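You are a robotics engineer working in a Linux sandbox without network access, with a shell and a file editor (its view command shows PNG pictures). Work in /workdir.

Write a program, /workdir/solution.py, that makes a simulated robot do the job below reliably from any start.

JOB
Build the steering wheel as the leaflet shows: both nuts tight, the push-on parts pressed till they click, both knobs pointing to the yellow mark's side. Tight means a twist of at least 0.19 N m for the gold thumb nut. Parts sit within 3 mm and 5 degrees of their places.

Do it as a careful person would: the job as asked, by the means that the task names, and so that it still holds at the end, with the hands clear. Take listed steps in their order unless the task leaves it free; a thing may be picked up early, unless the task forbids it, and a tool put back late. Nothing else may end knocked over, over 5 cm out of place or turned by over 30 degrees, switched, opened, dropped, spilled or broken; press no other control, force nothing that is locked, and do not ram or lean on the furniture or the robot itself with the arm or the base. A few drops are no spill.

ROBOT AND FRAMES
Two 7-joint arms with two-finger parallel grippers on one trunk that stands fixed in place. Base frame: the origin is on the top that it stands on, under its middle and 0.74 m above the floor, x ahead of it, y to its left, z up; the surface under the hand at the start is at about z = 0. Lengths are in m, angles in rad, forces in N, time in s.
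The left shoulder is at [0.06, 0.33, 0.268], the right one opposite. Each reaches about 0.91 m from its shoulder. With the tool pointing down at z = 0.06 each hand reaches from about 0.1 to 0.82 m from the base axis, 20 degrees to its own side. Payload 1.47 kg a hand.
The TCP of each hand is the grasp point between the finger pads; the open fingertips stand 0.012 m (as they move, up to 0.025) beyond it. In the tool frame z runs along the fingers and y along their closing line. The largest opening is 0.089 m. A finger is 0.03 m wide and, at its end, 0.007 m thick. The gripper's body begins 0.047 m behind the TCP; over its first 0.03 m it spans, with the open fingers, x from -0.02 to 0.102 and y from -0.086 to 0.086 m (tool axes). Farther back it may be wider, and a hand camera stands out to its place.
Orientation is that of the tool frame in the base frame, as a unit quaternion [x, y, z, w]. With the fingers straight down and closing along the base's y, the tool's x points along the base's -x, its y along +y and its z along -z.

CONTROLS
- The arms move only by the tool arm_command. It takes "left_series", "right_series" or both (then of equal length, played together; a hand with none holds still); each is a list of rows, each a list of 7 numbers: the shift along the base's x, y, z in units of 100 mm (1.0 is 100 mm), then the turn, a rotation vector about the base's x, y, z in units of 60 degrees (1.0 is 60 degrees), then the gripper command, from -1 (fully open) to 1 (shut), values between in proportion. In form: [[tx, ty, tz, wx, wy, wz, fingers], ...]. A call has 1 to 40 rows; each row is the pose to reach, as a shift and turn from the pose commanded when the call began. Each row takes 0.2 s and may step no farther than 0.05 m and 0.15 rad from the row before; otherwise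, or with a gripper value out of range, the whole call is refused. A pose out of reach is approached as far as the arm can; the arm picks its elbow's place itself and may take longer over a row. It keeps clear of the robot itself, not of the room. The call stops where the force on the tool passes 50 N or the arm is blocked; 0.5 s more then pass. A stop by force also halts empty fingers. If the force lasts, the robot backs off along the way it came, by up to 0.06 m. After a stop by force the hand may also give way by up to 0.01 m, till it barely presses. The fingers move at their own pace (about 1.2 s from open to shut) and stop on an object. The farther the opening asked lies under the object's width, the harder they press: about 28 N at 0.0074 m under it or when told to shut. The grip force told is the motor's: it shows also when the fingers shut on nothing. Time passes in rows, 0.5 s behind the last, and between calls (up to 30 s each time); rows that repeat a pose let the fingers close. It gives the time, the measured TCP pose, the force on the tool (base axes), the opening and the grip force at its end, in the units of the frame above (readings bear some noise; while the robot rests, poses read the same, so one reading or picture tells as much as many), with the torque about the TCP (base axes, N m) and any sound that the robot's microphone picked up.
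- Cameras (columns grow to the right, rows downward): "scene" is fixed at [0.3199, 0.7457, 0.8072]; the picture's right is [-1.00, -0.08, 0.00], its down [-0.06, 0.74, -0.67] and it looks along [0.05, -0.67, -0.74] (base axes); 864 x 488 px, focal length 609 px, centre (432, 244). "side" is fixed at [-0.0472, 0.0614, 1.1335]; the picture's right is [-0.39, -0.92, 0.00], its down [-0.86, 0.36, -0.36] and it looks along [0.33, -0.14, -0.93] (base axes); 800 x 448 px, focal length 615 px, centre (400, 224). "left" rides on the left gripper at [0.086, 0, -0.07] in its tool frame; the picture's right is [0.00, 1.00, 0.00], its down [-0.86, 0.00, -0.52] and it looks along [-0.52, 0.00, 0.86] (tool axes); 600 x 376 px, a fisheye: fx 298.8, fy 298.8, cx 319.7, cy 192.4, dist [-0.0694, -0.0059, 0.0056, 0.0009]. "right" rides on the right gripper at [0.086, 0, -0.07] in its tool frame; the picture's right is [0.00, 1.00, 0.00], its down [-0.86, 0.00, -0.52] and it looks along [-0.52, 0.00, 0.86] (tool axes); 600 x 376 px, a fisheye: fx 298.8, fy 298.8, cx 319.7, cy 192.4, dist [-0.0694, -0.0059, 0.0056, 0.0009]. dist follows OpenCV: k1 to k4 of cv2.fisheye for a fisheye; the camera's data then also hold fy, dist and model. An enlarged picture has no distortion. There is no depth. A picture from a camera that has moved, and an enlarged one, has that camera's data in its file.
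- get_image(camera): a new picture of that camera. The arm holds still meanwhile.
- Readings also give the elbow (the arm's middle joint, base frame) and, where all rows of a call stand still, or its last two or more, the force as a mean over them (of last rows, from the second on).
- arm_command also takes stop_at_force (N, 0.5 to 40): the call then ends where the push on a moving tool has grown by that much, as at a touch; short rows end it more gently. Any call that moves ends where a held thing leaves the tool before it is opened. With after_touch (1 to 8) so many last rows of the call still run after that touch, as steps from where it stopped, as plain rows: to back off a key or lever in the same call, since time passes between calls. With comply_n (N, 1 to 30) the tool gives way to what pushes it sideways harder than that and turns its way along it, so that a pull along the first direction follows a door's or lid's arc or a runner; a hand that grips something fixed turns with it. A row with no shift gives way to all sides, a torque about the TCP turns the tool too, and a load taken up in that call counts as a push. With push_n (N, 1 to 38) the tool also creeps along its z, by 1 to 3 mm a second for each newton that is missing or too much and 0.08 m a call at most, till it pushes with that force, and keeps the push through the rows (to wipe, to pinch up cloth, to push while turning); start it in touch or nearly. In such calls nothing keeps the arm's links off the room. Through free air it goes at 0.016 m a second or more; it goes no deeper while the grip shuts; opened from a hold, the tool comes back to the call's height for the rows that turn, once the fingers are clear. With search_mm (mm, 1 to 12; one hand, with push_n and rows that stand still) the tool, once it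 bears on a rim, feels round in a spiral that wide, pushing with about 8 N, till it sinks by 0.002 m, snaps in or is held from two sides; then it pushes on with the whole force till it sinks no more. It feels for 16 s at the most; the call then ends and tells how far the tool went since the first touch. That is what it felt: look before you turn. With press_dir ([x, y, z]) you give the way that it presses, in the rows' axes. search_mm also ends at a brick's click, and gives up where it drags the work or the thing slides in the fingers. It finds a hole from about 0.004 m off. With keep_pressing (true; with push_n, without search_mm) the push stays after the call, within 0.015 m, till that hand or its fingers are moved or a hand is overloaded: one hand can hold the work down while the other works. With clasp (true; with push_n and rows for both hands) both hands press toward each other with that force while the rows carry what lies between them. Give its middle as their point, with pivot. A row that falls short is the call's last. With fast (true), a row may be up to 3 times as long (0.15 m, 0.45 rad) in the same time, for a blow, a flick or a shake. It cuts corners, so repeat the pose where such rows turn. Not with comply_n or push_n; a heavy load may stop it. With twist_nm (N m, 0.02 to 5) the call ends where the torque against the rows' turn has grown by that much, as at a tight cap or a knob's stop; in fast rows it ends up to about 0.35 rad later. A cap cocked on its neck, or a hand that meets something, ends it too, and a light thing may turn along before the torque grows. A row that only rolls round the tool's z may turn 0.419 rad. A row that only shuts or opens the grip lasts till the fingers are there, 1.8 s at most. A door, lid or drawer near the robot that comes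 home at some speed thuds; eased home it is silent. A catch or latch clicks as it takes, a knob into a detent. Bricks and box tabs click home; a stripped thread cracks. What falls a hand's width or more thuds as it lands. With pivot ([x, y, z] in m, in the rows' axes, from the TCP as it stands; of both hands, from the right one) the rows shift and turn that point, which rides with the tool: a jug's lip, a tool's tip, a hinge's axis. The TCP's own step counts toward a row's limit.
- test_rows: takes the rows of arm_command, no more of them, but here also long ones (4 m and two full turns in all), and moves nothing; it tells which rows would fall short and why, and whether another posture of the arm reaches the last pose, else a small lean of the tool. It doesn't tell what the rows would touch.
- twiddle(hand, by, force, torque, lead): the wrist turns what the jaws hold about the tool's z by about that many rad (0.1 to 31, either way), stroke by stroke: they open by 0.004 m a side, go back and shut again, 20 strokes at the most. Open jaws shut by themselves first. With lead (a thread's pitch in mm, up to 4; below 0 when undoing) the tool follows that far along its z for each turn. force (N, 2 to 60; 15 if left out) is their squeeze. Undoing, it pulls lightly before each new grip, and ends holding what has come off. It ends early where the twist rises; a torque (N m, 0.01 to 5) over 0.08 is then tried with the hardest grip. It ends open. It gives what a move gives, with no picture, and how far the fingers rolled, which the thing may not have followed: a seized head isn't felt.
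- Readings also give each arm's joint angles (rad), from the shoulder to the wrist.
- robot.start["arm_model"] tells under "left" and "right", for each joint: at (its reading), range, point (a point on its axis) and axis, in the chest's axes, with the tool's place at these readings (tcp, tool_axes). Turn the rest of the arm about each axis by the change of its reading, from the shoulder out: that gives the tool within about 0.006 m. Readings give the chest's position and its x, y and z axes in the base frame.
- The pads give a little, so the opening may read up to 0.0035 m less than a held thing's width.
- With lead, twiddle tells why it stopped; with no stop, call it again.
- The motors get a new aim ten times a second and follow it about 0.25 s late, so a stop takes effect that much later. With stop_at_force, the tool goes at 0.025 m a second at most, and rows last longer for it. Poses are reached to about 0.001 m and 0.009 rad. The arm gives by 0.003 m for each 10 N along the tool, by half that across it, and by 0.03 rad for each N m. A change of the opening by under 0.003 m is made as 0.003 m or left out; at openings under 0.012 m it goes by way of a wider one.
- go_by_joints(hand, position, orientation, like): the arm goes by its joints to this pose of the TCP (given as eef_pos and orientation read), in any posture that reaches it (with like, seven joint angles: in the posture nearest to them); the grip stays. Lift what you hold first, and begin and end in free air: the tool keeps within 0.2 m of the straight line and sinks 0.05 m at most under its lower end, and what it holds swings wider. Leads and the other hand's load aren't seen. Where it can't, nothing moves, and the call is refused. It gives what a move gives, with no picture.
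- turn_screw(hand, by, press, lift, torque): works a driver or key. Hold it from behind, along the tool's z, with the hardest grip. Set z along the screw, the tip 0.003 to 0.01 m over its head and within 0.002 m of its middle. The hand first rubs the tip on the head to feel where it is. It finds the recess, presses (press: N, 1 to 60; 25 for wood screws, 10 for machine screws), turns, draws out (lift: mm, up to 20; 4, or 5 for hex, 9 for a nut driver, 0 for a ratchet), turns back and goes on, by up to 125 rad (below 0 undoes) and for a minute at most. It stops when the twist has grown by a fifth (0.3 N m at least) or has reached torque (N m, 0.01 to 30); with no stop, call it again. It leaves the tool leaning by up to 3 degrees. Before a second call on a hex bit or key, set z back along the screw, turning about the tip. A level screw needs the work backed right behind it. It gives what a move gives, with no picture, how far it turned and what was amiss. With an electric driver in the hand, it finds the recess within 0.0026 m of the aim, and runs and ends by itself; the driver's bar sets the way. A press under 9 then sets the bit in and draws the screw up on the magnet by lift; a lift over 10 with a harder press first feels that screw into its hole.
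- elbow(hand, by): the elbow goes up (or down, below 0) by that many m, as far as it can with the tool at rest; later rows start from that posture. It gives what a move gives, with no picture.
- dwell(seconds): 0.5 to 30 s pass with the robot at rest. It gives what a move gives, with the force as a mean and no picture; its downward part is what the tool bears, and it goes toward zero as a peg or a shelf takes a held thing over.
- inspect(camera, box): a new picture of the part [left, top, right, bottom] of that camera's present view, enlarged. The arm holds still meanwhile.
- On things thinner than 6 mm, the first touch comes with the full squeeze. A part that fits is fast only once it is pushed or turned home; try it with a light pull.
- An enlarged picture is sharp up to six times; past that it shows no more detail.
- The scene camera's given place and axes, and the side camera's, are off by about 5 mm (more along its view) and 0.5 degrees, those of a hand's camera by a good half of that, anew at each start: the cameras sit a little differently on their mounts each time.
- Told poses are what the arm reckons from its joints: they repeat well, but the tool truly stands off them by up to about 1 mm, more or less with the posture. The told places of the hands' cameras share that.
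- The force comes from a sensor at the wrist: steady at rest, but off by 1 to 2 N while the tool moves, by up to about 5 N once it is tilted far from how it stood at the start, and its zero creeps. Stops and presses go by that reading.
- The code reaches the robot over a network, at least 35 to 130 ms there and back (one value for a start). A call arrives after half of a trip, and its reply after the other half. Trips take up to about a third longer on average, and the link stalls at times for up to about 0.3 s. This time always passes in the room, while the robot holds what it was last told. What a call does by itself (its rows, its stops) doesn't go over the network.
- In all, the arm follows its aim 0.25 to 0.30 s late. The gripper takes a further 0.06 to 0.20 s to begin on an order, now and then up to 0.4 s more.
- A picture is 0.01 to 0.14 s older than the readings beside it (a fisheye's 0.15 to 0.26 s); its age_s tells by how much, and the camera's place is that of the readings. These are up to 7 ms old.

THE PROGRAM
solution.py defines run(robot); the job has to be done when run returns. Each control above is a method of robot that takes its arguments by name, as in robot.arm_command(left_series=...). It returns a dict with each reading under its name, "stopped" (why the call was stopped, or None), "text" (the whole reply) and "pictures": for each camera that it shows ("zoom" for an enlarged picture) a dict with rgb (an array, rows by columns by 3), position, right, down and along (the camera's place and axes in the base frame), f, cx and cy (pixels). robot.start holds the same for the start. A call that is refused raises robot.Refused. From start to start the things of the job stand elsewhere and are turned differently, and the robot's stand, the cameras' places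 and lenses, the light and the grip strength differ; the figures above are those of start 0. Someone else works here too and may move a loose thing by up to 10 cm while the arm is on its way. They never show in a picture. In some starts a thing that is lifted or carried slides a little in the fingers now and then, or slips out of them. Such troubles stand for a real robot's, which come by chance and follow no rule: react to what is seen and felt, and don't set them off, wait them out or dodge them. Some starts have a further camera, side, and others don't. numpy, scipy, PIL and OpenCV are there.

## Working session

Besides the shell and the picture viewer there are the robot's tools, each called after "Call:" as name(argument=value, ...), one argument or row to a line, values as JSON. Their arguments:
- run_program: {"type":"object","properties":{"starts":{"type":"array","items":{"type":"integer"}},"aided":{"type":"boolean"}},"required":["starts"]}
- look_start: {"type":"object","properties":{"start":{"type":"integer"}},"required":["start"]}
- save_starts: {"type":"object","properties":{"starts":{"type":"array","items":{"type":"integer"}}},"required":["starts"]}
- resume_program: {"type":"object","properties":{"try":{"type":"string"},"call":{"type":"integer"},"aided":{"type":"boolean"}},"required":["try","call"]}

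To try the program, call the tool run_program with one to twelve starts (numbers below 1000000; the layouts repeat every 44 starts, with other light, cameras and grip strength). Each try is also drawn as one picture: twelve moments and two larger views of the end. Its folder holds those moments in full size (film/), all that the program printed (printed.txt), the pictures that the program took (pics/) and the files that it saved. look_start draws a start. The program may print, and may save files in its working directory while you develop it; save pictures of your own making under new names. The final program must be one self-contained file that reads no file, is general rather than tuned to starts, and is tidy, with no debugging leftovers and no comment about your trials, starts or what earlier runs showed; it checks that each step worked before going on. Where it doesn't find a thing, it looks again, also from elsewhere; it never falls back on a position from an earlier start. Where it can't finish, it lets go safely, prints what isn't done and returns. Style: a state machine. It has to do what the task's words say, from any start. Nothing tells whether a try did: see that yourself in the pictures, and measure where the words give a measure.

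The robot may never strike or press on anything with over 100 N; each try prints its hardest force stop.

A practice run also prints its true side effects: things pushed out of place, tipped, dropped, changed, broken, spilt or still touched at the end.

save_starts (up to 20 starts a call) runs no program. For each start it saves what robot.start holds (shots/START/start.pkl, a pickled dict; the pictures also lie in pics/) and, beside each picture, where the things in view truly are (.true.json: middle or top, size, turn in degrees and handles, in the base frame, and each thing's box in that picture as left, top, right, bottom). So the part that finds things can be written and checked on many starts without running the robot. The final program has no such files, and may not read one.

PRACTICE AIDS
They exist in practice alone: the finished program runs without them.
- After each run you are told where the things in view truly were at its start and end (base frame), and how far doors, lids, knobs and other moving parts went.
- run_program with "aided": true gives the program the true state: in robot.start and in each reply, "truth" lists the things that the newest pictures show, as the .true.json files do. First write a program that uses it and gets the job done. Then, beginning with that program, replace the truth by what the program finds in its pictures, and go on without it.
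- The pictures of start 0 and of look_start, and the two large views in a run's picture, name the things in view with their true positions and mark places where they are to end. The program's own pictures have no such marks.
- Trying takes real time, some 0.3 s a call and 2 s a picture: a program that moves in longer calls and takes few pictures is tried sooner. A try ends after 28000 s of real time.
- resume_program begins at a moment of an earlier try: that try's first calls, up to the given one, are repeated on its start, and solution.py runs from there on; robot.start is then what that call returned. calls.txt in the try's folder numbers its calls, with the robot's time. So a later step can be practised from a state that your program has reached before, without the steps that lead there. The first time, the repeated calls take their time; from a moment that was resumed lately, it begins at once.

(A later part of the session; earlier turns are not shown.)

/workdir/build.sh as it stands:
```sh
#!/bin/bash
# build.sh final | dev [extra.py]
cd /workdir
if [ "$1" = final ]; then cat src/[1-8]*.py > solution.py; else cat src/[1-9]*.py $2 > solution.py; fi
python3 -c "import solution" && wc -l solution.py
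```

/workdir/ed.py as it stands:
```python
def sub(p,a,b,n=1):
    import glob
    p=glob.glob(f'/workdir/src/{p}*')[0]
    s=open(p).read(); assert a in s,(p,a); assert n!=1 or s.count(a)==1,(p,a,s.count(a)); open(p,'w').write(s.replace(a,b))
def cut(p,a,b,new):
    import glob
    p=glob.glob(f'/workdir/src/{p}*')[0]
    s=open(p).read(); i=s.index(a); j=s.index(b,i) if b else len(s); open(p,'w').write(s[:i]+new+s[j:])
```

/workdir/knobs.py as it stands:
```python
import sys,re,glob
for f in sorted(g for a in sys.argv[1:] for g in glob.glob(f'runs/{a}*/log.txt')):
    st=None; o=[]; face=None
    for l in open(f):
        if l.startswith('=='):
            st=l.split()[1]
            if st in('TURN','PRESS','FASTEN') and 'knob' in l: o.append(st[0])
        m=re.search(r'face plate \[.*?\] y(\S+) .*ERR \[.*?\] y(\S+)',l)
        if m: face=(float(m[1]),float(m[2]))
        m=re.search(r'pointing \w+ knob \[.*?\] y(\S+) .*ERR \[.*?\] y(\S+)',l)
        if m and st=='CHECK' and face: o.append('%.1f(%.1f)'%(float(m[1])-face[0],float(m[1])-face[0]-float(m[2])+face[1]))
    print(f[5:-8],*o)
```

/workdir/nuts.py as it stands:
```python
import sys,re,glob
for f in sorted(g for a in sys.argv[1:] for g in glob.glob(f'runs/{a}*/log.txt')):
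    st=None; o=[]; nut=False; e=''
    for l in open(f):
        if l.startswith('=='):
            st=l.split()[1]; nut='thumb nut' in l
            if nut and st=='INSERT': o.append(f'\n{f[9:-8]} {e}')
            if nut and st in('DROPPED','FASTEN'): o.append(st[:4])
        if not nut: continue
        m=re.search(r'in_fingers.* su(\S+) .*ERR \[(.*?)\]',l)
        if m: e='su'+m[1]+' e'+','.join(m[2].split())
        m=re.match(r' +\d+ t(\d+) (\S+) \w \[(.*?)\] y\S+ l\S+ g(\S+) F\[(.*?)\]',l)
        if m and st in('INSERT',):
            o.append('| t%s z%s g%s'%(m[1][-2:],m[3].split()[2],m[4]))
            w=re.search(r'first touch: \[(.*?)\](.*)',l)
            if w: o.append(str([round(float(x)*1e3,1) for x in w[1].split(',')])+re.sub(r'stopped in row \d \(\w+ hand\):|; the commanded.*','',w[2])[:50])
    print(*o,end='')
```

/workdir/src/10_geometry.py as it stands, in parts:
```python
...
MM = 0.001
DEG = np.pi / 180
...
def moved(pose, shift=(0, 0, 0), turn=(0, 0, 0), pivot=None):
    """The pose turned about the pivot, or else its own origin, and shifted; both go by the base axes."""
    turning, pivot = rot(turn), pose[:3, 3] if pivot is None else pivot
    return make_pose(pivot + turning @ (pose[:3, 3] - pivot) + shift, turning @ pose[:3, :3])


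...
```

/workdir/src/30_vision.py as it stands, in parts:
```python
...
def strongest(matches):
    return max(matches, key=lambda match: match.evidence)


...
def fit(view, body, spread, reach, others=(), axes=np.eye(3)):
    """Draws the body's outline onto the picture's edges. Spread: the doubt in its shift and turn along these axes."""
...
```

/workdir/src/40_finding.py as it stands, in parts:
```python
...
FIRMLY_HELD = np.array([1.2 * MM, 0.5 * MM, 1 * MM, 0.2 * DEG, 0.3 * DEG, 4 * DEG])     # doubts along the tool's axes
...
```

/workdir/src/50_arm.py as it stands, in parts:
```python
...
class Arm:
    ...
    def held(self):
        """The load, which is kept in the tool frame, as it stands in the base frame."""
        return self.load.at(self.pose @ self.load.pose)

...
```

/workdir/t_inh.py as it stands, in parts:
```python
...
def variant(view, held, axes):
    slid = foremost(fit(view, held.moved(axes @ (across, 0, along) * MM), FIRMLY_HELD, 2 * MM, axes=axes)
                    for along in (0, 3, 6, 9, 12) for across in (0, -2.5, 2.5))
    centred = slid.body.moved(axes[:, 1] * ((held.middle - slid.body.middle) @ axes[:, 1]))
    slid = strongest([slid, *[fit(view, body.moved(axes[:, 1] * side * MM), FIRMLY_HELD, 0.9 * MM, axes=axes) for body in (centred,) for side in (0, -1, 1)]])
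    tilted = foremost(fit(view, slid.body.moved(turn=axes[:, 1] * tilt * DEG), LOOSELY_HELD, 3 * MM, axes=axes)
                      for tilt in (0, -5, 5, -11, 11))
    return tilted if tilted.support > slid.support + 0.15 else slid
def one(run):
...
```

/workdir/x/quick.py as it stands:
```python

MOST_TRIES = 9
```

```bash
cd /workdir && python3 - <<'EOF'
from ed import *
sub('40', """                    for along in (0, 3, 6, 9, 12) for across in (0, -2.5, 2.5))
""", """                    for along in (0, 3, 6, 9, 12) for across in (0, -2.5, 2.5))
    closing = axes[:, 1]
    centred = slid.body.moved(closing * ((held.middle - slid.body.middle) @ closing))
    slid = strongest([slid, *[fit(view, centred.moved(closing * side * MM), FIRMLY_HELD, 0.9 * MM, axes=axes)
                              for side in (0, -1, 1)]])
""")
sub('40', "slid.body.moved(turn=axes[:, 1] * tilt * DEG)", "slid.body.moved(turn=closing * tilt * DEG)")
EOF
./build.sh dev x/quick.py && cat src/90_dev.py | head -130; cat odd.sh
```

```text
2176 solution.py


# ---------------------------------------------------------------- development hook
import pickle as _pk, time as _tm, os as _os, traceback as _tb
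np.set_printoptions(suppress=True, linewidth=220, precision=1)
DEV = dict(stop=None, log=None, n=0, job=None, truth={}, t0=_tm.time(), depth=0)
_NAMES = {'circuit board':'board','light bar':'light bar','display':'display','face plate':'face','thumb nut':'nut','orange knob':'orange','purple knob':'purple','red cap':'red button','yellow cap':'yellow','green cap':'green button','blue cap':'blue','hand grip':'grip'}
_MODELS = {id(k.model): k.name for k in KINDS}; _MODELS.update({id(WHEEL): 'wheel', id(LEAFLET): 'leaflet', id(STAND): 'stand'})
_NAMES.update(wheel='wheel', leaflet='leaflet')
def _p(*a):
    if DEV['log'] is None: DEV['log'] = open('log.txt', 'w')
    print(*a, file=DEV['log'], flush=True)
def _tr(name, near):
    L = [t for t in DEV['truth'].get('now', []) if _NAMES.get(name, '?') in t['name']]
    return min(L, key=lambda t: norm(np.array(t['centre']) - near)) if L else None
def _vs(body):
    name = _MODELS.get(id(body.model), 'other'); c = body.middle
    if name == 'wheel': c = apply(body.pose, (0, .002, .044))
    if name == 'leaflet': c = apply(body.pose, (0, .162, 0))
    s = f'{name} {c*1e3} y{heading(body.pose[:3,0])/DEG:.1f} t{body.tilt/DEG:.1f}'
    t = _tr(name, c)
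    if t: s += f" ERR {(c-t['centre'])*1e3} y{wrap(heading(body.pose[:3,0])-t['yaw']*DEG)/DEG:.1f} T{t['tilt']}"
    return s
def _pack(b): return (_MODELS.get(id(b.model)) or b.model, b.pose)
class _Robot:
    def __init__(s, r): s.r = r; s.start = r.start; s.Refused = r.Refused
    def __getattr__(s, name):
        def f(**k):
            DEV['n'] += 1
            try: r = getattr(s.r, name)(**k)
            except s.r.Refused as e: DEV['n'] -= 1; _p('    REFUSED', name, e); raise
            if 'truth' in r: DEV['truth']['now'] = r['truth']
            if name in ('get_image', 'inspect'):
                for p in r['pictures'].values(): p['call'] = DEV['n']
                return r
            if name == 'test_rows':
                if 'every row' not in r['text']: _p('    test', r['text'][:250])
                return r
            if name == 'dwell': return r
            if name == 'twiddle': _p('    keys', [a for a in r if not a.startswith(('left', 'right'))])
            h = k.get('hand') or ('left' if 'left_series' in k else 'right')
            P = make_pose(r[h+'_eef_pos'], Rotation.from_quat(r[h+'_orientation']).as_matrix()); y, l = tool_angles(P)
            x = [z[:150] for z in r['text'].split('\n') if not z.startswith(('left_', 'right_', 'clock', 'chest', 'stops so far', 'left joints', 'right joints'))]
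            o = {a: b for a, b in k.items() if a in ('push_n', 'search_mm', 'stop_at_force', 'twist_nm')}
            _p(f"    {DEV['n']} t{r['clock']:.0f} {name[:4]}{len(k.get(h+'_series', []))} {h[0]} {P[:3,3]*1e3} y{y/DEG:.1f} l{l/DEG:.1f} g{r[h+'_finger_gap']*1e3:.1f} F{np.array(r[h+'_force'])} q{np.array(r[h+'_joint angles'])}", o or '', *x)
            return r
        return f
def _hook():
    g = globals()
    v0 = Arm.view
    def view(self, picture):
        v = v0(self, picture); v.call = picture.get('call'); v.cam = {k: x for k, x in picture.items() if k != 'rgb'}; v.raw = picture['rgb']; return v
    Arm.view = view
    def wrapfit(name):
        f0 = g[name]
        def f(view, *a, **k):
            DEV['depth'] += 1
            try: m = f0(view, *a, **k)
            finally: DEV['depth'] -= 1
            if DEV['depth'] == 0:
                _p(f"      {name} #{view.call} sh{m.share:.2f} su{m.support:.2f} ev{m.evidence*1e3:.0f}", _vs(m.body))
                _os.makedirs('fits', exist_ok=True); fn = f'fits/{view.call:04d}.png'
                if not _os.path.exists(fn): cv2.imwrite(fn, np.asarray(view.raw)[..., ::-1])
                pk = lambda x: _pack(x.body) if isinstance(x, Match) else _pack(x) if isinstance(x, Body) else x.name if isinstance(x, Kind) else [pk(y) for y in x] if isinstance(x, list) else x
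                pk2 = lambda x: (x[0] if isinstance(x[0], str) else None, x[1]) if isinstance(x, tuple) else [pk2(y) for y in x] if isinstance(x, list) else x
                job = DEV['job']; arm = min(job.arms, key=lambda a: norm(a.pose[:3, 3] - view.eye))
                with open('fits/all.pkl', 'ab') as o:
                    _pk.dump(dict(fn=name, call=view.call, cam=view.cam, eye=view.eye, hue=view.table_hue, tool=arm.pose, gap=arm.gap, state=DEV.get('state'), args=pk2(pk(list(a))), result=pk2(pk(m.body)), truth=DEV['truth'].get('now')), o)
            return m
        g[name] = f
    for n in ('fit', 'pinpoint', 'settle', 'locate', 'recognise', 'in_fingers', 'askew'): wrapfit(n)
    r0 = rests
    def rs(view, kind, *a):
        DEV['depth'] += 1
        try: ms = r0(view, kind, *a)
        finally: DEV['depth'] -= 1
        if DEV['depth'] == 0 and a[-1]:
            m = foremost(ms); _p(f"      rests #{view.call} sh{m.share:.2f} su{m.support:.2f} ev{m.evidence*1e3:.0f}", _vs(m.body))
        return ms
    g['rests'] = rs
    p0 = pointing
    def pt(view, knob):
        b = p0(view, knob); _p('      pointing', _vs(b)); return b
    g['pointing'] = pt
    n0 = Scout.take_note
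    def tn(self, view, kind, match):
        k = len(self.world.missing(kind)); n0(self, view, kind, match)
        if len(self.world.missing(kind)) < k: _p('      NOTED', _vs(match.body))
    Scout.take_note = tn
    h0 = hue_fits
    def hf(view, kind, body):
        r = h0(view, kind, body)
        if not r and body.model is kind.model: _p('      hue fails', kind.name)
        return r
    g['hue_fits'] = hf
    b0 = Planner.best
    def best(self, part, seat):
        t = _tm.time(); w = b0(self, part, seat)
        _p('   plan', w and f"{w.arm.side} cost {w.cost:.1f} turn {w.turn} open {w.opening*1e3:.0f} from {np.array(tool_angles(part.body.pose@w.grip))/DEG} to {w.goal[:3,3]*1e3} {np.array(tool_angles(w.goal))/DEG}", f'{_tm.time()-t:.1f}s'); return w
    Planner.best = best
    def wrapstate(st):
        f0 = getattr(Job, st.name.lower())
        def f(self):
            DEV['job'] = self; DEV['state'] = st.name
            _p(f"== {st.name} {self.part and self.kind.name} {self.seat} t{self.arm.readings['clock']:.0f} real {_tm.time()-DEV['t0']:.0f}")
            if DEV['stop'] and st is not State.FINISH:
                r = DEV['stop'](self, st)
                if r: return r
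            try: r = f0(self)
            except (Blocked, Dropped) as e:
                _p('   RAISED', type(e).__name__, [f'{x.name}:{x.lineno}' for x in _tb.extract_tb(e.__traceback__)][1:]); raise
            if st is State.SURVEY:
                _p('   eye', [a.eye_error * 1e3 for a in self.arms], 'missing', [p.kind.name for p in self.world.parts if not p.body], self.world.extent and self.world.extent[1:])
            return r
        setattr(Job, st.name.lower(), f)
    for st in State:
        if st is not State.DONE: wrapstate(st)
_hook()
_run = run
def run(robot):
    DEV['t0'] = _tm.time()
    try: _run(_Robot(robot))
    except Exception:
        _p(_tb.format_exc()); print(_tb.format_exc()[-600:])
#!/bin/bash
# only the unusual sequences
python3 /workdir/seq.py "$@" | sed -E 's/^( survey [0-9]+s):.*/\1/' | grep -Ev "s: (p a )+g (set (p a )+g )*c al in (S )?f( [0-9]+ [0-9]+T)? ck( pr [0-9]+! ck)?$|: FIN$" | cut -c1-${W:-300}
```

Call:
run_program(
  starts=[0,1,2,4,7,9,10,13],
  aided=true,
)

```text
start 0: the program ran to its end; ended at 1310 s after 722 calls; force stops 0; side effects: none; picture: runs/033_start0/film.png
truly, at the start (base frame, m): green circuit board middle [0.413, 0.314, 0.006], turned 72.0 degrees; aluminium face plate middle [0.402, -0.335, 0.008], turned -35.0 degrees; dash display middle [0.185, 0.231, 0.01], turned 9.0 degrees; shift light bar middle [0.482, -0.043, 0.006], turned 89.0 degrees; gold thumb nut middle [0.298, 0.093, 0.008], turned 76.0 degrees; gold thumb nut middle [0.24, -0.334, 0.008], turned 11.0 degrees; orange knob middle [0.209, -0.484, 0.009], turned -69.0 degrees; purple knob middle [0.215, 0.16, 0.009], turned -30.0 degrees; red button cap middle [0.164, -0.377, 0.007], turned 44.0 degrees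; yellow button cap middle [0.375, -0.485, 0.007], turned 113.0 degrees; green button cap middle [0.271, -0.13, 0.007], turned 101.0 degrees; blue button cap middle [0.232, -0.116, 0.007], turned -101.0 degrees; red hand grip middle [0.57, 0.22, 0.01], turned 123.0 degrees; red hand grip middle [0.593, -0.371, 0.01], turned 0.0 degrees; carbon wheel plate middle [0.381, -0.07, 0.044], turned -90.0 degrees; leaflet middle [0.652, -0.074, 0.133], turned -89.0 degrees
truly, at the end (base frame, m): green circuit board middle [0.378, -0.07, 0.056], turned -89.0 degrees; aluminium face plate middle [0.377, -0.07, 0.074], turned -90.0 degrees; dash display middle [0.39, -0.07, 0.062], turned -89.0 degrees; shift light bar middle [0.422, -0.069, 0.062], turned 91.0 degrees; gold thumb nut middle [0.337, -0.004, 0.076], turned 37.0 degrees; gold thumb nut middle [0.338, -0.136, 0.076], turned 6.0 degrees; orange knob middle [0.344, -0.036, 0.08], turned -90.0 degrees; purple knob middle [0.345, -0.106, 0.08], turned -90.0 degrees; red button cap middle [0.413, -0.012, 0.078], turned 46.0 degrees; yellow button cap middle [0.377, -0.012, 0.078], turned -113.0 degrees; green button cap middle [0.414, -0.128, 0.078], turned 85.0 degrees; blue button cap middle [0.378, -0.128, 0.078], turned -101.0 degrees; red hand grip middle [0.377, 0.048, 0.056], turned 91.0 degrees; red hand grip middle [0.379, -0.188, 0.056], turned 90.0 degrees
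The steering wheel is built.

start 1: the program ran to its end; ended at 1103 s after 600 calls; force stops 0; side effects: none; picture: runs/033_start1/film.png
truly, at the start (base frame, m): green circuit board middle [0.227, 0.193, 0.006], turned 68.0 degrees; aluminium face plate middle [0.434, -0.313, 0.008], turned 103.0 degrees; dash display middle [0.455, 0.158, 0.01], turned -78.0 degrees; shift light bar middle [0.366, 0.254, 0.006], turned 172.0 degrees; gold thumb nut middle [0.364, 0.188, 0.008], turned -109.0 degrees; gold thumb nut middle [0.254, -0.176, 0.008], turned 161.0 degrees; orange knob middle [0.172, -0.263, 0.009], turned -6.0 degrees; purple knob middle [0.492, -0.007, 0.009], turned 22.0 degrees; red button cap middle [0.304, -0.237, 0.007], turned 123.0 degrees; yellow button cap middle [0.452, -0.465, 0.007], turned -147.0 degrees; green button cap middle [0.16, -0.144, 0.007], turned -32.0 degrees; blue button cap middle [0.312, -0.326, 0.007], turned 138.0 degrees; red hand grip middle [0.589, 0.355, 0.01], turned 149.0 degrees; red hand grip middle [0.569, -0.38, 0.01], turned 38.0 degrees; carbon wheel plate middle [0.381, -0.07, 0.044], turned -90.0 degrees; leaflet middle [0.67, -0.061, 0.133], turned -90.0 degrees
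truly, at the end (base frame, m): green circuit board middle [0.378, -0.069, 0.056], turned -92.0 degrees; aluminium face plate middle [0.378, -0.07, 0.074], turned -93.0 degrees; dash display middle [0.39, -0.07, 0.062], turned -92.0 degrees; shift light bar middle [0.422, -0.071, 0.062], turned 88.0 degrees; gold thumb nut middle [0.341, -0.002, 0.076], turned 161.0 degrees; gold thumb nut middle [0.335, -0.134, 0.077], turned 150.0 degrees; orange knob middle [0.346, -0.033, 0.08], turned -94.0 degrees; purple knob middle [0.343, -0.103, 0.08], turned -93.0 degrees; red button cap middle [0.416, -0.013, 0.078], turned 167.0 degrees; yellow button cap middle [0.38, -0.012, 0.078], turned -28.0 degrees; green button cap middle [0.411, -0.129, 0.078], turned -38.0 degrees; blue button cap middle [0.375, -0.128, 0.078], turned 152.0 degrees; red hand grip middle [0.383, 0.048, 0.056], turned 87.0 degrees; red hand grip middle [0.373, -0.188, 0.056], turned 87.0 degrees
The steering wheel is built.

start 2: the program ran to its end; ended at 1118 s after 615 calls; force stops 0; side effects: none; picture: runs/033_start2/film.png
truly, at the start (base frame, m): green circuit board middle [0.218, 0.244, 0.006], turned 95.0 degrees; aluminium face plate middle [0.431, -0.269, 0.008], turned -99.0 degrees; dash display middle [0.351, 0.187, 0.01], turned 120.0 degrees; shift light bar middle [0.635, 0.288, 0.006], turned 157.0 degrees; gold thumb nut middle [0.226, 0.128, 0.008], turned -175.0 degrees; gold thumb nut middle [0.2, -0.115, 0.008], turned -133.0 degrees; orange knob middle [0.257, -0.312, 0.009], turned -71.0 degrees; purple knob middle [0.456, 0.291, 0.009], turned 136.0 degrees; red button cap middle [0.135, -0.204, 0.007], turned 37.0 degrees; yellow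 button cap middle [0.185, 0.1, 0.007], turned 107.0 degrees; green button cap middle [0.284, -0.229, 0.007], turned 120.0 degrees; blue button cap middle [0.314, -0.339, 0.007], turned -92.0 degrees; red hand grip middle [0.501, 0.423, 0.01], turned -118.0 degrees; red hand grip middle [0.53, -0.391, 0.01], turned 0.0 degrees; carbon wheel plate middle [0.381, -0.02, 0.044], turned -90.0 degrees; leaflet middle [0.632, -0.081, 0.133], turned -94.0 degrees
truly, at the end (base frame, m): green circuit board middle [0.378, -0.02, 0.056], turned -91.0 degrees; aluminium face plate middle [0.377, -0.019, 0.074], turned -91.0 degrees; dash display middle [0.39, -0.02, 0.062], turned -91.0 degrees; shift light bar middle [0.422, -0.021, 0.062], turned 89.0 degrees; gold thumb nut middle [0.339, 0.047, 0.076], turned -155.0 degrees; gold thumb nut middle [0.337, -0.085, 0.077], turned -166.0 degrees; orange knob middle [0.345, 0.016, 0.08], turned -90.0 degrees; purple knob middle [0.344, -0.054, 0.08], turned -91.0 degrees; red button cap middle [0.414, 0.038, 0.078], turned 67.0 degrees; yellow button cap middle [0.378, 0.039, 0.078], turned 87.0 degrees; green button cap middle [0.412, -0.078, 0.078], turned 163.0 degrees; blue button cap middle [0.376, -0.077, 0.078], turned -25.0 degrees; red hand grip middle [0.38, 0.098, 0.056], turned -91.0 degrees; red hand grip middle [0.376, -0.138, 0.056], turned 89.0 degrees
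The steering wheel is built.

start 4: the program ran to its end; ended at 1066 s after 598 calls; force stops 0; side effects: none; picture: runs/033_start4/film.png
truly, at the start (base frame, m): green circuit board middle [0.231, 0.288, 0.006], turned 1.0 degrees; aluminium face plate middle [0.417, -0.524, 0.008], turned 152.0 degrees; dash display middle [0.404, 0.177, 0.01], turned -132.0 degrees; shift light bar middle [0.266, 0.153, 0.006], turned -166.0 degrees; gold thumb nut middle [0.139, -0.253, 0.008], turned 95.0 degrees; gold thumb nut middle [0.267, -0.314, 0.008], turned 66.0 degrees; orange knob middle [0.67, -0.416, 0.009], turned -110.0 degrees; purple knob middle [0.53, 0.342, 0.009], turned 23.0 degrees; red button cap middle [0.234, -0.174, 0.007], turned 77.0 degrees; yellow button cap middle [0.229, -0.136, 0.007], turned -109.0 degrees; green button cap middle [0.49, -0.186, 0.007], turned -11.0 degrees; blue button cap middle [0.484, -0.318, 0.007], turned 23.0 degrees; red hand grip middle [0.376, 0.432, 0.01], turned 78.0 degrees; red hand grip middle [0.433, -0.256, 0.01], turned 78.0 degrees; carbon wheel plate middle [0.331, -0.07, 0.044], turned -90.0 degrees; leaflet middle [0.633, -0.054, 0.133], turned -89.0 degrees
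truly, at the end (base frame, m): green circuit board middle [0.328, -0.069, 0.056], turned -89.0 degrees; aluminium face plate middle [0.328, -0.07, 0.074], turned -89.0 degrees; dash display middle [0.34, -0.069, 0.062], turned -89.0 degrees; shift light bar middle [0.372, -0.068, 0.062], turned 91.0 degrees; gold thumb nut middle [0.287, -0.005, 0.076], turned 47.0 degrees; gold thumb nut middle [0.289, -0.137, 0.077], turned 92.0 degrees; orange knob middle [0.294, -0.035, 0.08], turned -89.0 degrees; purple knob middle [0.295, -0.105, 0.08], turned -90.0 degrees; red button cap middle [0.363, -0.011, 0.078], turned 80.0 degrees; yellow button cap middle [0.327, -0.012, 0.078], turned -108.0 degrees; green button cap middle [0.364, -0.127, 0.078], turned -12.0 degrees; blue button cap middle [0.328, -0.128, 0.078], turned 81.0 degrees; red hand grip middle [0.326, 0.048, 0.056], turned 91.0 degrees; red hand grip middle [0.329, -0.188, 0.056], turned 91.0 degrees
The steering wheel is built.

start 7: the program ran to its end; ended at 1225 s after 678 calls; force stops 0; side effects: none; picture: runs/033_start7/film.png
truly, at the start (base frame, m): green circuit board middle [0.257, 0.126, 0.006], turned 136.0 degrees; aluminium face plate middle [0.618, -0.272, 0.008], turned -110.0 degrees; dash display middle [0.448, -0.003, 0.01], turned -114.0 degrees; shift light bar middle [0.321, 0.239, 0.006], turned -145.0 degrees; gold thumb nut middle [0.243, 0.019, 0.008], turned -86.0 degrees; gold thumb nut middle [0.265, -0.213, 0.008], turned 76.0 degrees; orange knob middle [0.837, -0.191, 0.009], turned 142.0 degrees; purple knob middle [0.123, -0.048, 0.009], turned -114.0 degrees; red button cap middle [0.487, -0.564, 0.007], turned -135.0 degrees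; yellow button cap middle [0.209, -0.122, 0.007], turned 2.0 degrees; green button cap middle [0.384, -0.325, 0.007], turned -51.0 degrees; blue button cap middle [0.346, -0.417, 0.007], turned -176.0 degrees; red hand grip middle [0.073, 0.184, 0.01], turned 100.0 degrees; red hand grip middle [0.755, -0.455, 0.01], turned 49.0 degrees; carbon wheel plate middle [0.39, -0.133, 0.044], turned -45.0 degrees; leaflet middle [0.575, 0.108, 0.133], turned -46.0 degrees
truly, at the end (base frame, m): green circuit board middle [0.388, -0.135, 0.056], turned -48.0 degrees; aluminium face plate middle [0.388, -0.136, 0.074], turned -48.0 degrees; dash display middle [0.397, -0.127, 0.062], turned -48.0 degrees; shift light bar middle [0.42, -0.106, 0.062], turned -48.0 degrees; gold thumb nut middle [0.402, -0.211, 0.076], turned -118.0 degrees; gold thumb nut middle [0.313, -0.114, 0.077], turned 158.0 degrees; orange knob middle [0.34, -0.132, 0.08], turned -48.0 degrees; purple knob middle [0.388, -0.184, 0.08], turned -49.0 degrees; red button cap middle [0.376, -0.069, 0.078], turned -4.0 degrees; yellow button cap middle [0.349, -0.093, 0.078], turned -15.0 degrees; green button cap middle [0.454, -0.154, 0.078], turned -53.0 degrees; blue button cap middle [0.427, -0.179, 0.078], turned -163.0 degrees; red hand grip middle [0.308, -0.049, 0.056], turned 133.0 degrees; red hand grip middle [0.467, -0.223, 0.056], turned 133.0 degrees
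The steering wheel is built.

start 9: the program ran to its end; ended at 1222 s after 649 calls; force stops 0; side effects: none; picture: runs/033_start9/film.png
truly, at the start (base frame, m): green circuit board middle [0.383, 0.481, 0.006], turned 113.0 degrees; aluminium face plate middle [0.346, -0.15, 0.008], turned 105.0 degrees; dash display middle [0.169, 0.301, 0.01], turned -179.0 degrees; shift light bar middle [0.145, 0.174, 0.006], turned 77.0 degrees; gold thumb nut middle [0.449, 0.039, 0.008], turned 86.0 degrees; gold thumb nut middle [0.164, 0.107, 0.008], turned -123.0 degrees; orange knob middle [0.551, -0.289, 0.009], turned 30.0 degrees; purple knob middle [0.392, 0.611, 0.009], turned 176.0 degrees; red button cap middle [0.475, -0.066, 0.007], turned 89.0 degrees; yellow button cap middle [0.464, 0.212, 0.007], turned -164.0 degrees; green button cap middle [0.359, -0.285, 0.007], turned -40.0 degrees; blue button cap middle [0.463, -0.149, 0.007], turned 110.0 degrees; red hand grip middle [0.537, 0.447, 0.01], turned -149.0 degrees; red hand grip middle [0.256, -0.311, 0.01], turned -109.0 degrees; leaflet middle [0.62, 0.065, 0.133], turned -89.0 degrees; carbon wheel plate middle [0.331, 0.13, 0.044], turned -90.0 degrees
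truly, at the end (base frame, m): green circuit board middle [0.327, 0.13, 0.056], turned -93.0 degrees; aluminium face plate middle [0.327, 0.131, 0.074], turned -93.0 degrees; dash display middle [0.339, 0.129, 0.062], turned -93.0 degrees; shift light bar middle [0.371, 0.128, 0.062], turned -93.0 degrees; gold thumb nut middle [0.291, 0.198, 0.076], turned 127.0 degrees; gold thumb nut middle [0.285, 0.066, 0.076], turned -112.0 degrees; orange knob middle [0.296, 0.167, 0.08], turned -92.0 degrees; purple knob middle [0.293, 0.097, 0.08], turned -93.0 degrees; red button cap middle [0.366, 0.187, 0.078], turned 56.0 degrees; yellow button cap middle [0.33, 0.189, 0.078], turned 163.0 degrees; green button cap middle [0.361, 0.071, 0.078], turned 43.0 degrees; blue button cap middle [0.325, 0.073, 0.078], turned 168.0 degrees; red hand grip middle [0.334, 0.248, 0.056], turned -93.0 degrees; red hand grip middle [0.322, 0.012, 0.056], turned -93.0 degrees
The steering wheel is built.

start 10: the program ran to its end; ended at 1180 s after 632 calls; force stops 0; side effects: none; picture: runs/033_start10/film.png
truly, at the start (base frame, m): green circuit board middle [0.656, 0.437, 0.006], turned -121.0 degrees; aluminium face plate middle [0.416, -0.232, 0.008], turned 5.0 degrees; dash display middle [0.127, 0.221, 0.01], turned 106.0 degrees; shift light bar middle [0.309, 0.146, 0.006], turned -10.0 degrees; gold thumb nut middle [0.295, -0.186, 0.008], turned 177.0 degrees; gold thumb nut middle [0.538, 0.085, 0.008], turned -88.0 degrees; orange knob middle [0.259, -0.454, 0.009], turned -41.0 degrees; purple knob middle [0.53, 0.376, 0.009], turned -6.0 degrees; red button cap middle [0.665, -0.273, 0.007], turned -1.0 degrees; yellow button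 cap middle [0.253, -0.11, 0.007], turned -159.0 degrees; green button cap middle [0.202, -0.257, 0.007], turned -83.0 degrees; blue button cap middle [0.426, -0.47, 0.007], turned 150.0 degrees; red hand grip middle [0.457, 0.305, 0.01], turned -86.0 degrees; red hand grip middle [0.462, -0.352, 0.01], turned 77.0 degrees; carbon wheel plate middle [0.381, -0.02, 0.044], turned -90.0 degrees; leaflet middle [0.672, -0.017, 0.133], turned -91.0 degrees
truly, at the end (base frame, m): green circuit board middle [0.378, -0.02, 0.056], turned -90.0 degrees; aluminium face plate middle [0.378, -0.02, 0.074], turned -90.0 degrees; dash display middle [0.39, -0.02, 0.062], turned -90.0 degrees; shift light bar middle [0.422, -0.02, 0.062], turned 90.0 degrees; gold thumb nut middle [0.337, -0.086, 0.076], turned -176.0 degrees; gold thumb nut middle [0.338, 0.046, 0.076], turned -136.0 degrees; orange knob middle [0.345, 0.015, 0.08], turned -91.0 degrees; purple knob middle [0.345, -0.055, 0.08], turned -91.0 degrees; red button cap middle [0.413, 0.038, 0.078], turned -19.0 degrees; yellow button cap middle [0.377, 0.038, 0.078], turned -156.0 degrees; green button cap middle [0.414, -0.078, 0.078], turned -36.0 degrees; blue button cap middle [0.378, -0.078, 0.078], turned -90.0 degrees; red hand grip middle [0.378, 0.098, 0.056], turned -90.0 degrees; red hand grip middle [0.377, -0.138, 0.056], turned 90.0 degrees
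The steering wheel is built.

start 13: the program ran to its end; ended at 1130 s after 579 calls; force stops 0; side effects: none; picture: runs/033_start13/film.png
truly, at the start (base frame, m): green circuit board middle [0.366, 0.367, 0.006], turned 125.0 degrees; aluminium face plate middle [0.164, -0.15, 0.008], turned -167.0 degrees; dash display middle [0.1, 0.123, 0.01], turned 97.0 degrees; shift light bar middle [0.221, 0.498, 0.006], turned -74.0 degrees; gold thumb nut middle [0.245, 0.001, 0.008], turned -97.0 degrees; gold thumb nut middle [0.404, -0.179, 0.008], turned -110.0 degrees; orange knob middle [0.503, -0.076, 0.009], turned 72.0 degrees; purple knob middle [0.469, 0.59, 0.009], turned -170.0 degrees; red button cap middle [0.373, -0.116, 0.007], turned 158.0 degrees; yellow button cap middle [0.491, 0.168, 0.007], turned 69.0 degrees; green button cap middle [0.511, 0.121, 0.007], turned 158.0 degrees; blue button cap middle [0.442, -0.132, 0.007], turned -54.0 degrees; red hand grip middle [0.58, 0.377, 0.01], turned 46.0 degrees; red hand grip middle [0.433, -0.231, 0.01], turned -92.0 degrees; carbon wheel plate middle [0.381, 0.08, 0.044], turned -90.0 degrees; leaflet middle [0.658, 0.053, 0.133], turned -86.0 degrees
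truly, at the end (base frame, m): green circuit board middle [0.377, 0.081, 0.056], turned -91.0 degrees; aluminium face plate middle [0.377, 0.081, 0.074], turned -91.0 degrees; dash display middle [0.389, 0.081, 0.062], turned -91.0 degrees; shift light bar middle [0.421, 0.08, 0.062], turned 89.0 degrees; gold thumb nut middle [0.337, 0.015, 0.076], turned -96.0 degrees; gold thumb nut middle [0.339, 0.147, 0.076], turned -150.0 degrees; orange knob middle [0.345, 0.117, 0.08], turned -91.0 degrees; purple knob middle [0.344, 0.047, 0.08], turned -91.0 degrees; red button cap middle [0.414, 0.138, 0.078], turned 130.0 degrees; yellow button cap middle [0.378, 0.139, 0.078], turned 82.0 degrees; green button cap middle [0.412, 0.022, 0.078], turned 155.0 degrees; blue button cap middle [0.376, 0.023, 0.078], turned -24.0 degrees; red hand grip middle [0.38, 0.198, 0.056], turned 88.0 degrees; red hand grip middle [0.376, -0.038, 0.056], turned -91.0 degrees
The steering wheel is built.
```

```bash
cd /workdir; ./odd.sh $(ls runs | grep ^033); python3 nuts.py 033 | tail -20; python3 knobs.py 033 | tail -20
```

```text
## 033_start0
 survey 48s
 light bar 180s: p a g set p a g set DROP FIND <z6 t90/90 e3> p a g set p a g c al in S f ck pr 20! ck
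 thumb nut 208s: p a g set p a g c al in S- f 16 15T ck
 blue cap 107s: p a g c DROP FIND <z10 t90/90 e3> p a g set p a g c al in f ck pr 20! ck
## 033_start1
 survey 45s
## 033_start10
 survey 44s
 light bar 122s: p a g set p a g set REF REF REF p a g c al in f ck pr 20! ck
 thumb nut 185s: p a g c al in S f 18 15 0T ck
 red cap 99s: p a FIND <z6 t0/0 e3> p a g c al in S f ck pr 30! ck
## 033_start13
 survey 42s
 thumb nut 186s: p a g c al in S f 17 15 0T ck
## 033_start2
 survey 41s
 light bar 124s: p a g set p a g c al [align] BLK set p a g c al in f ck pr 20! ck
 thumb nut 171s: p a g c al in S- f 16 15T ck
## 033_start4
 survey 34s
 thumb nut 194s: p a g set p a g c al in S- f 20 11T ck
 purple knob 68s: p a FIND <z10 t90/0 e3> p a p a g c al in f ck pr 30! ck
## 033_start7
 survey 49s
 light bar 151s: p a g set p a p a g set REF REF REF p a g c al in S f ck pr 20! ck
 face plate 61s: p a g c al in S- al in f ck
 thumb nut 179s: p a g c al in S- f 20 12T ck
 hand grip 72s: p a g set DROP FIND <z10 t0/0 e2> p a g c al in f ck pr 20! ck
## 033_start9
 survey 48s
 circuit board 66s: p a g c DROP FIND <z6 t0/0 e2> p a g c al in f ck
 display 121s: p a g set DROP FIND <z10 t0/0 e2> p a g set p a g c al in f ck pr 30! ck
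 face plate 108s: p a g c DROP FIND <z71 t18/18 e2> p a g c al in f ck

start0 su0.84 e-0.6,0.4,-0.3 | t27 z106.1 g23.2 | t37 z106.1 g23.2 [-2.7, -1.3, -0.2]  it sank and bears again, or is held from two sid FAST 
start0 su0.76 e1.3,-0.6,-0.4 | t28 z105.8 g22.4 | t45 z104.8 g21.9 [2.4, -1.6, -0.9] | t46 z105. g21.9 | t47 z105. g21.9 FAST
start1 su0.86 e-0.7,0.3,-0.4 | t24 z107.1 g22.4 | t35 z106.2 g22.0 [-2.0, 0.8, -0.5]  it sank and bears again, or is held from two sid FAST 
start1 su0.88 e0.9,-0.7,-0.3 | t98 z106.2 g22.0 | t07 z106. g22.0 [0.7, 0.5, -0.2]  it sank and bears again, or is held from two sid FAST
start10 su0.79 e-0.9,0.3,-0.8 | t71 z106.6 g22.1 | t78 z106.3 g22.1 [0.9, -0.5, -0.3]  it sank and bears again, or is held from two sid FAST 
start10 su0.91 e-0.4,2.3,-1.5 | t41 z106.4 g22.1 | t47 z106.2 g22.1 [0.0, 0.5, -0.2]  it sank and bears again, or is held from two sid FAST
start13 su0.87 e0.,0.8,0.4 | t72 z106.2 g22.4 | t79 z105.9 g22.1 [-0.4, 0.4, -0.3]  it sank and bears again, or is held from two sid FAST 
start13 su0.84 e-0.3,-0.4,0.2 | t55 z106.9 g23.2 | t63 z104.5 g22.4 [0.0, -2.2, -2.4]  it sank and bears again, or is held from two sid FAST
start2 su0.85 e1.5,0.2,-0.7 | t38 z106.2 g22.8 | t56 z105.1 g22.0 [0.1, -0.6, -0.9] | t57 z105.3 g22.0 | t58 z105.3 g22.0 FAST 
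start2 su0.90 e1.,-0.3,0.1 | t20 z106. g23.2 | t27 z105.8 g23.2 [-0.4, -0.9, -0.2]  it sank and bears again, or is held from two sid FAST
start4 su0.79 e0.7,0.4,-0.6 | t25 z106.7 g23.2 | t42 z105.6 g22.4 [1.1, -1.3, -1.0] | t43 z105.7 g22.4 FAST 
start4 su0.87 e0.,0.4,-0.7 | t20 z107. g22.4 | t26 z106.7 g22.4 [-0.3, 0.7, -0.2]  it sank and bears again, or is held from two sid FAST
start7 su0.85 e0.6,0.3,0.2 | t09 z107.1 g22.6 | t20 z105.1 g21.8 [-4.0, 0.3, -2.1]  it sank and bears again, or is held from two sid FAST 
start7 su0.89 e-0.1,-0.1,-0.8 | t90 z106. g23.3 | t08 z105.3 g23.3 [-3.2, -0.8, -0.8] | t09 z105.3 g23.3 | t10 z105.3 g23.3 FAST
start9 su0.88 e-0.,0.6,-0.1 | t94 z106.1 g22.4 | t00 z106.1 g22.4 [0.6, 0.1, -0.2]  it sank and bears again, or is held from two sid FAST 
start9 su0.92 e0.2,0.8,-0.1 | t57 z105.5 g23.1 | t62 z105.4 g23.1 [-1.2, -0.4, -0.2]  it sank and bears again, or is held from two sid FAST033_start0 F -1.2(-0.0) P -0.4(-1.0) F -0.5(-1.0) P -0.1(0.0)
033_start1 F -1.1(-1.0) P -1.9(-1.0) F -0.8(0.0) P -0.5(0.0)
033_start10 F -1.5(-1.0) P -1.0(-1.0) F -1.4(-1.0) P -1.9(-1.0)
033_start13 F -0.6(0.0) P 0.0(-1.0) F 0.6(-0.0) P 0.5(0.0)
033_start2 F 0.8(-0.0) P 1.5(1.0) F 0.1(0.0) P 0.2(0.0)
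033_start4 F 0.3(-0.0) P 0.6(1.0) F -0.6(-0.0) P -1.0(-1.0)
033_start7 F -0.3(0.0) P -0.4(0.0) F -1.5(-1.0) P -1.6(-1.0)
033_start9 F 1.0(1.0) P 1.4(1.0) F 0.0(0.0) P -0.4(-0.0)
```

View /workdir/runs/033_start7/film.png

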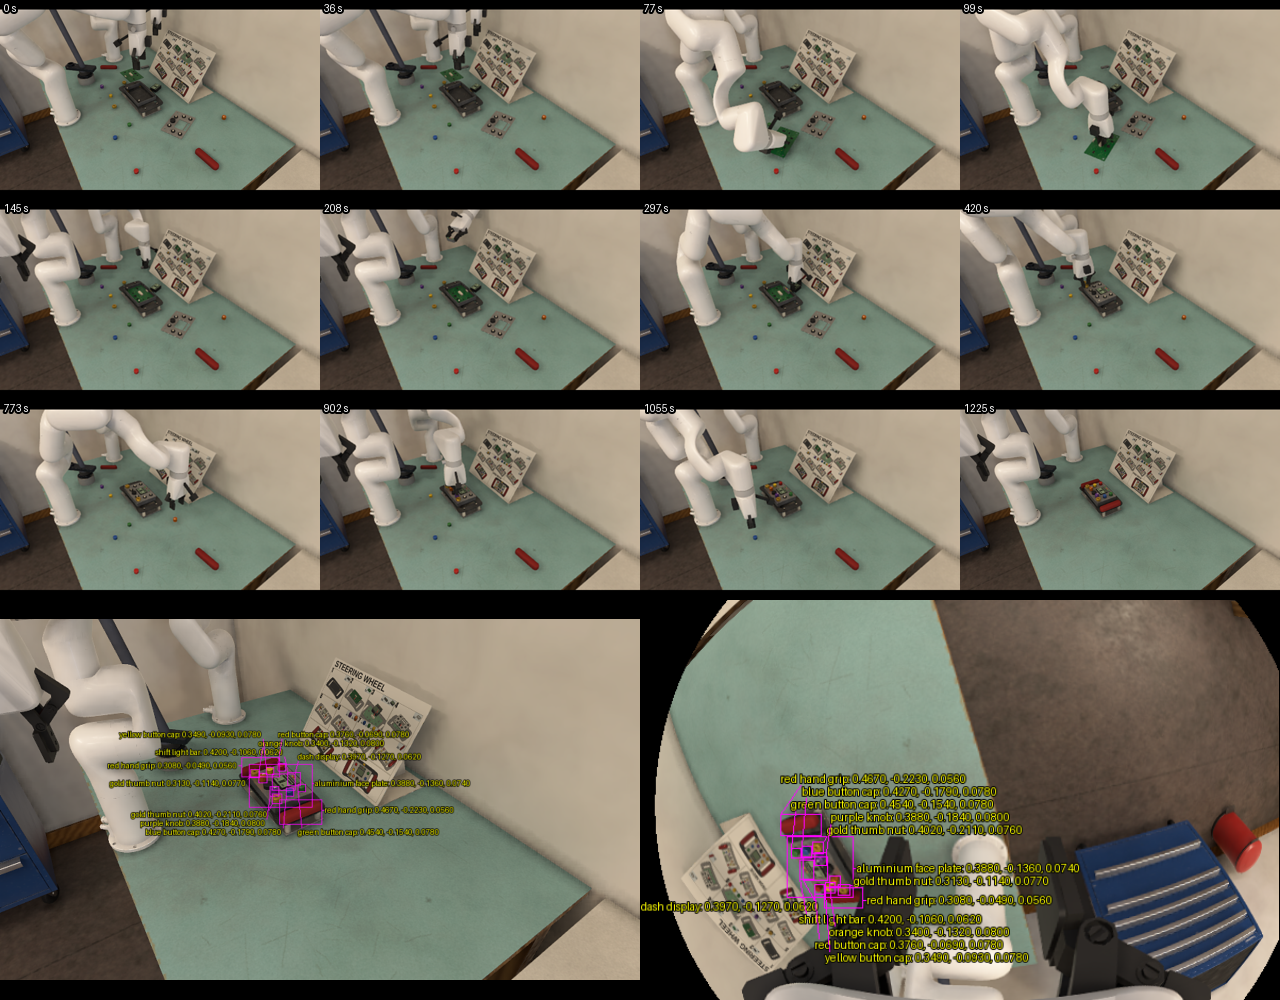

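```bash
cd /workdir && rm -rf src_bak3 && cp -r src src_bak3 && ./build.sh final && python3 - <<'EOF'
import ast, re, collections
src = open('solution.py').read()
tree = ast.parse(src)
words = collections.Counter(re.findall(r'[A-Za-z_][A-Za-z_0-9]*', src))
names = set()
for node in ast.walk(tree):
    if isinstance(node, (ast.FunctionDef, ast.ClassDef)): names.add(node.name)
    if isinstance(node, ast.Name) and isinstance(node.ctx, ast.Store): names.add(node.id)
    if isinstance(node, ast.Attribute) and isinstance(node.ctx, ast.Store): names.add(node.attr)
    if isinstance(node, ast.arg): names.add(node.arg)
    if isinstance(node, ast.alias): names.add(node.asname or node.name)
print('once:', [n for n in names if words[n] < 2])
# unused locals / args per function
for f in ast.walk(tree):
    if isinstance(f, ast.FunctionDef):
        st = {n.id for n in ast.walk(f) if isinstance(n, ast.Name) and isinstance(n.ctx, ast.Store)} | {a.arg for a in f.args.args}
        ld = {n.id for n in ast.walk(f) if isinstance(n, ast.Name) and isinstance(n.ctx, ast.Load)}
        u = st - ld - {'_', 'self'}
        if u: print(f.name, u)
L = src.split('\n')
print(collections.Counter(min(len(l) // 5 * 5, 200) for l in L if len(l) > 115))
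for i, l in enumerate(L):
    if len(l) > 120: print(i + 1, len(l), l.strip()[:60])
EOF
python3 -m pyflakes solution.py 2>&1 | head; grep -m3 "wheel" runs/033_start9/log.txt; grep "pinpoint" runs/033_start9/log.txt | sed -n '1p;10p;20p;30p;40p'
```

```text
2050 solution.py
once: ['align', 'set_down', 'choose', 'fasten', 'survey', 'find', 'dropped', 'approach', 'blocked', 'finish']
Counter({115: 31, 120: 22, 125: 12, 130: 4, 135: 1})
258 127 block('plain', 0, 4, 35.8, 11.8, 2, 12, bevel=0.4, weight=2)
278 125 ((0, 26.9, 114.8), (6, 29, 117.2), (12, 28.6, 116.4), (17, 2
506 122 rows.append(np.hstack([corners[start[side]] + share[:, None]
575 124 return functools.reduce(lambda old, new: new if new.evidence
705 132 best = strongest([best, *[fit(view, best.body.moved(side * s
801 121 """Whether the body only stands in for a known thing, or a f
814 131 tilted = strongest(fit(view, match.body.moved(turn=tilt), do
819 122 """The best match of the kind near the place. Where it isn't
1098 129 return part.body.raised and part.body.tilt < 10 * DEG and ap
1110 128 base = FACE_KIND if kind.foot > FACE_KIND.foot else BOARD_KI
1196 122 floor = middle[2] - (pinch.ledge + 2) * MM if pinch.ledge el
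1235 130 cost = extra + 1.2 * (rank > 0) + np.interp(bite / MM, (2.5,
1251 124 for offset in [0, *[side * run for run in np.arange(25, leng
1253 121 for cost, grip, _, lean in leaning_grips(Part(replace(part.k
1283 125 for swing, radius in itertools.product(np.sign(arm.chain.sho
1297 124 """A pose on the way up from this one. That begins in the pl
1345 130 styles = [(extra + sum(norm(point[:2] - arm.chain.shoulder[:
1406 122 body = next(self.landings(arm, held, grip, arm.gap, tool_ang
1458 121 """The postures between two by which to check the way, each 
1487 124 """Ways from the arm's place to over the goal: a height to r
1493 124 joints += [arm.chain.solve(pose) for pose in [*[self.drawn_i
1517 135 heights.append(next((z for z in levels if self.is_free(arm, 
1584 125 for radius, bearing, yaw in itertools.product(radii, np.aran
1606 128 options = [(weights[self.in_sight(arm, pose)].sum() / (1 + a
1629 121 in_full_view = view.shows(view.project(world.wheel.middle), 
1660 126 match = recognise(*sought) if kind is self.lost else right_w
1683 123 """Notes a missing part, if the match is credible, lies clea
1695 129 if all(foremost(rests(view, rival, body.footing, 5 * MM, wor
1749 123 self.scout.search(lambda: world.leaflet and not any(map(worl
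1759 125 pairs = [(part, seat) for part in parts if not part.seat for
1807 125 """Comes down over the part in two stages, looking at it fro
1887 121 """A picture of the seat, by which the wheel's place is set 
1963 124 """Looks how the part sits. It is pressed or turned where th
2025 126 arm.follow([self.planner.way_up(arm.aim, height) for height 
python3.13: No module named pyflakes
      settle #7 sh1.00 su0.91 ev1046 wheel [329.4 129.2  44. ] y-90.1 t0.0 ERR [-1.6 -0.8  0. ] y-0.1 T0
      fit #8 sh1.00 su0.94 ev1356 wheel [329.6 129.1  44.1] y-90.2 t0.2 ERR [-1.4 -0.9  0.1] y-0.2 T0
      pinpoint #76 sh0.45 su0.76 ev378 wheel [330.3 130.3  44.9] y-90.1 t0.1 ERR [-0.7  0.3  0.9] y-0.1 T0
      pinpoint #76 sh0.45 su0.76 ev378 wheel [330.3 130.3  44.9] y-90.1 t0.1 ERR [-0.7  0.3  0.9] y-0.1 T0
      pinpoint #287 sh0.62 su0.87 ev743 wheel [327.9 130.5  45.1] y-90.3 t0.2 ERR [-3.1  0.5  1.1] y-0.3 T0
      pinpoint #412 sh0.33 su0.94 ev384 face plate [326.1 131.2  74.3] y-90.8 t0.2 ERR [-0.9  0.2  0.3] y0.2 T0
      pinpoint #531 sh0.34 su0.98 ev374 face plate [324.8 131.   73.2] y-90.7 t0.4 ERR [-2.2 -0.  -0.8] y0.3 T0
      pinpoint #647 sh0.38 su0.88 ev531 wheel [328.4 129.   44.8] y-92.9 t0.1 ERR [-2.6 -1.   0.8] y0.1 T0
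```

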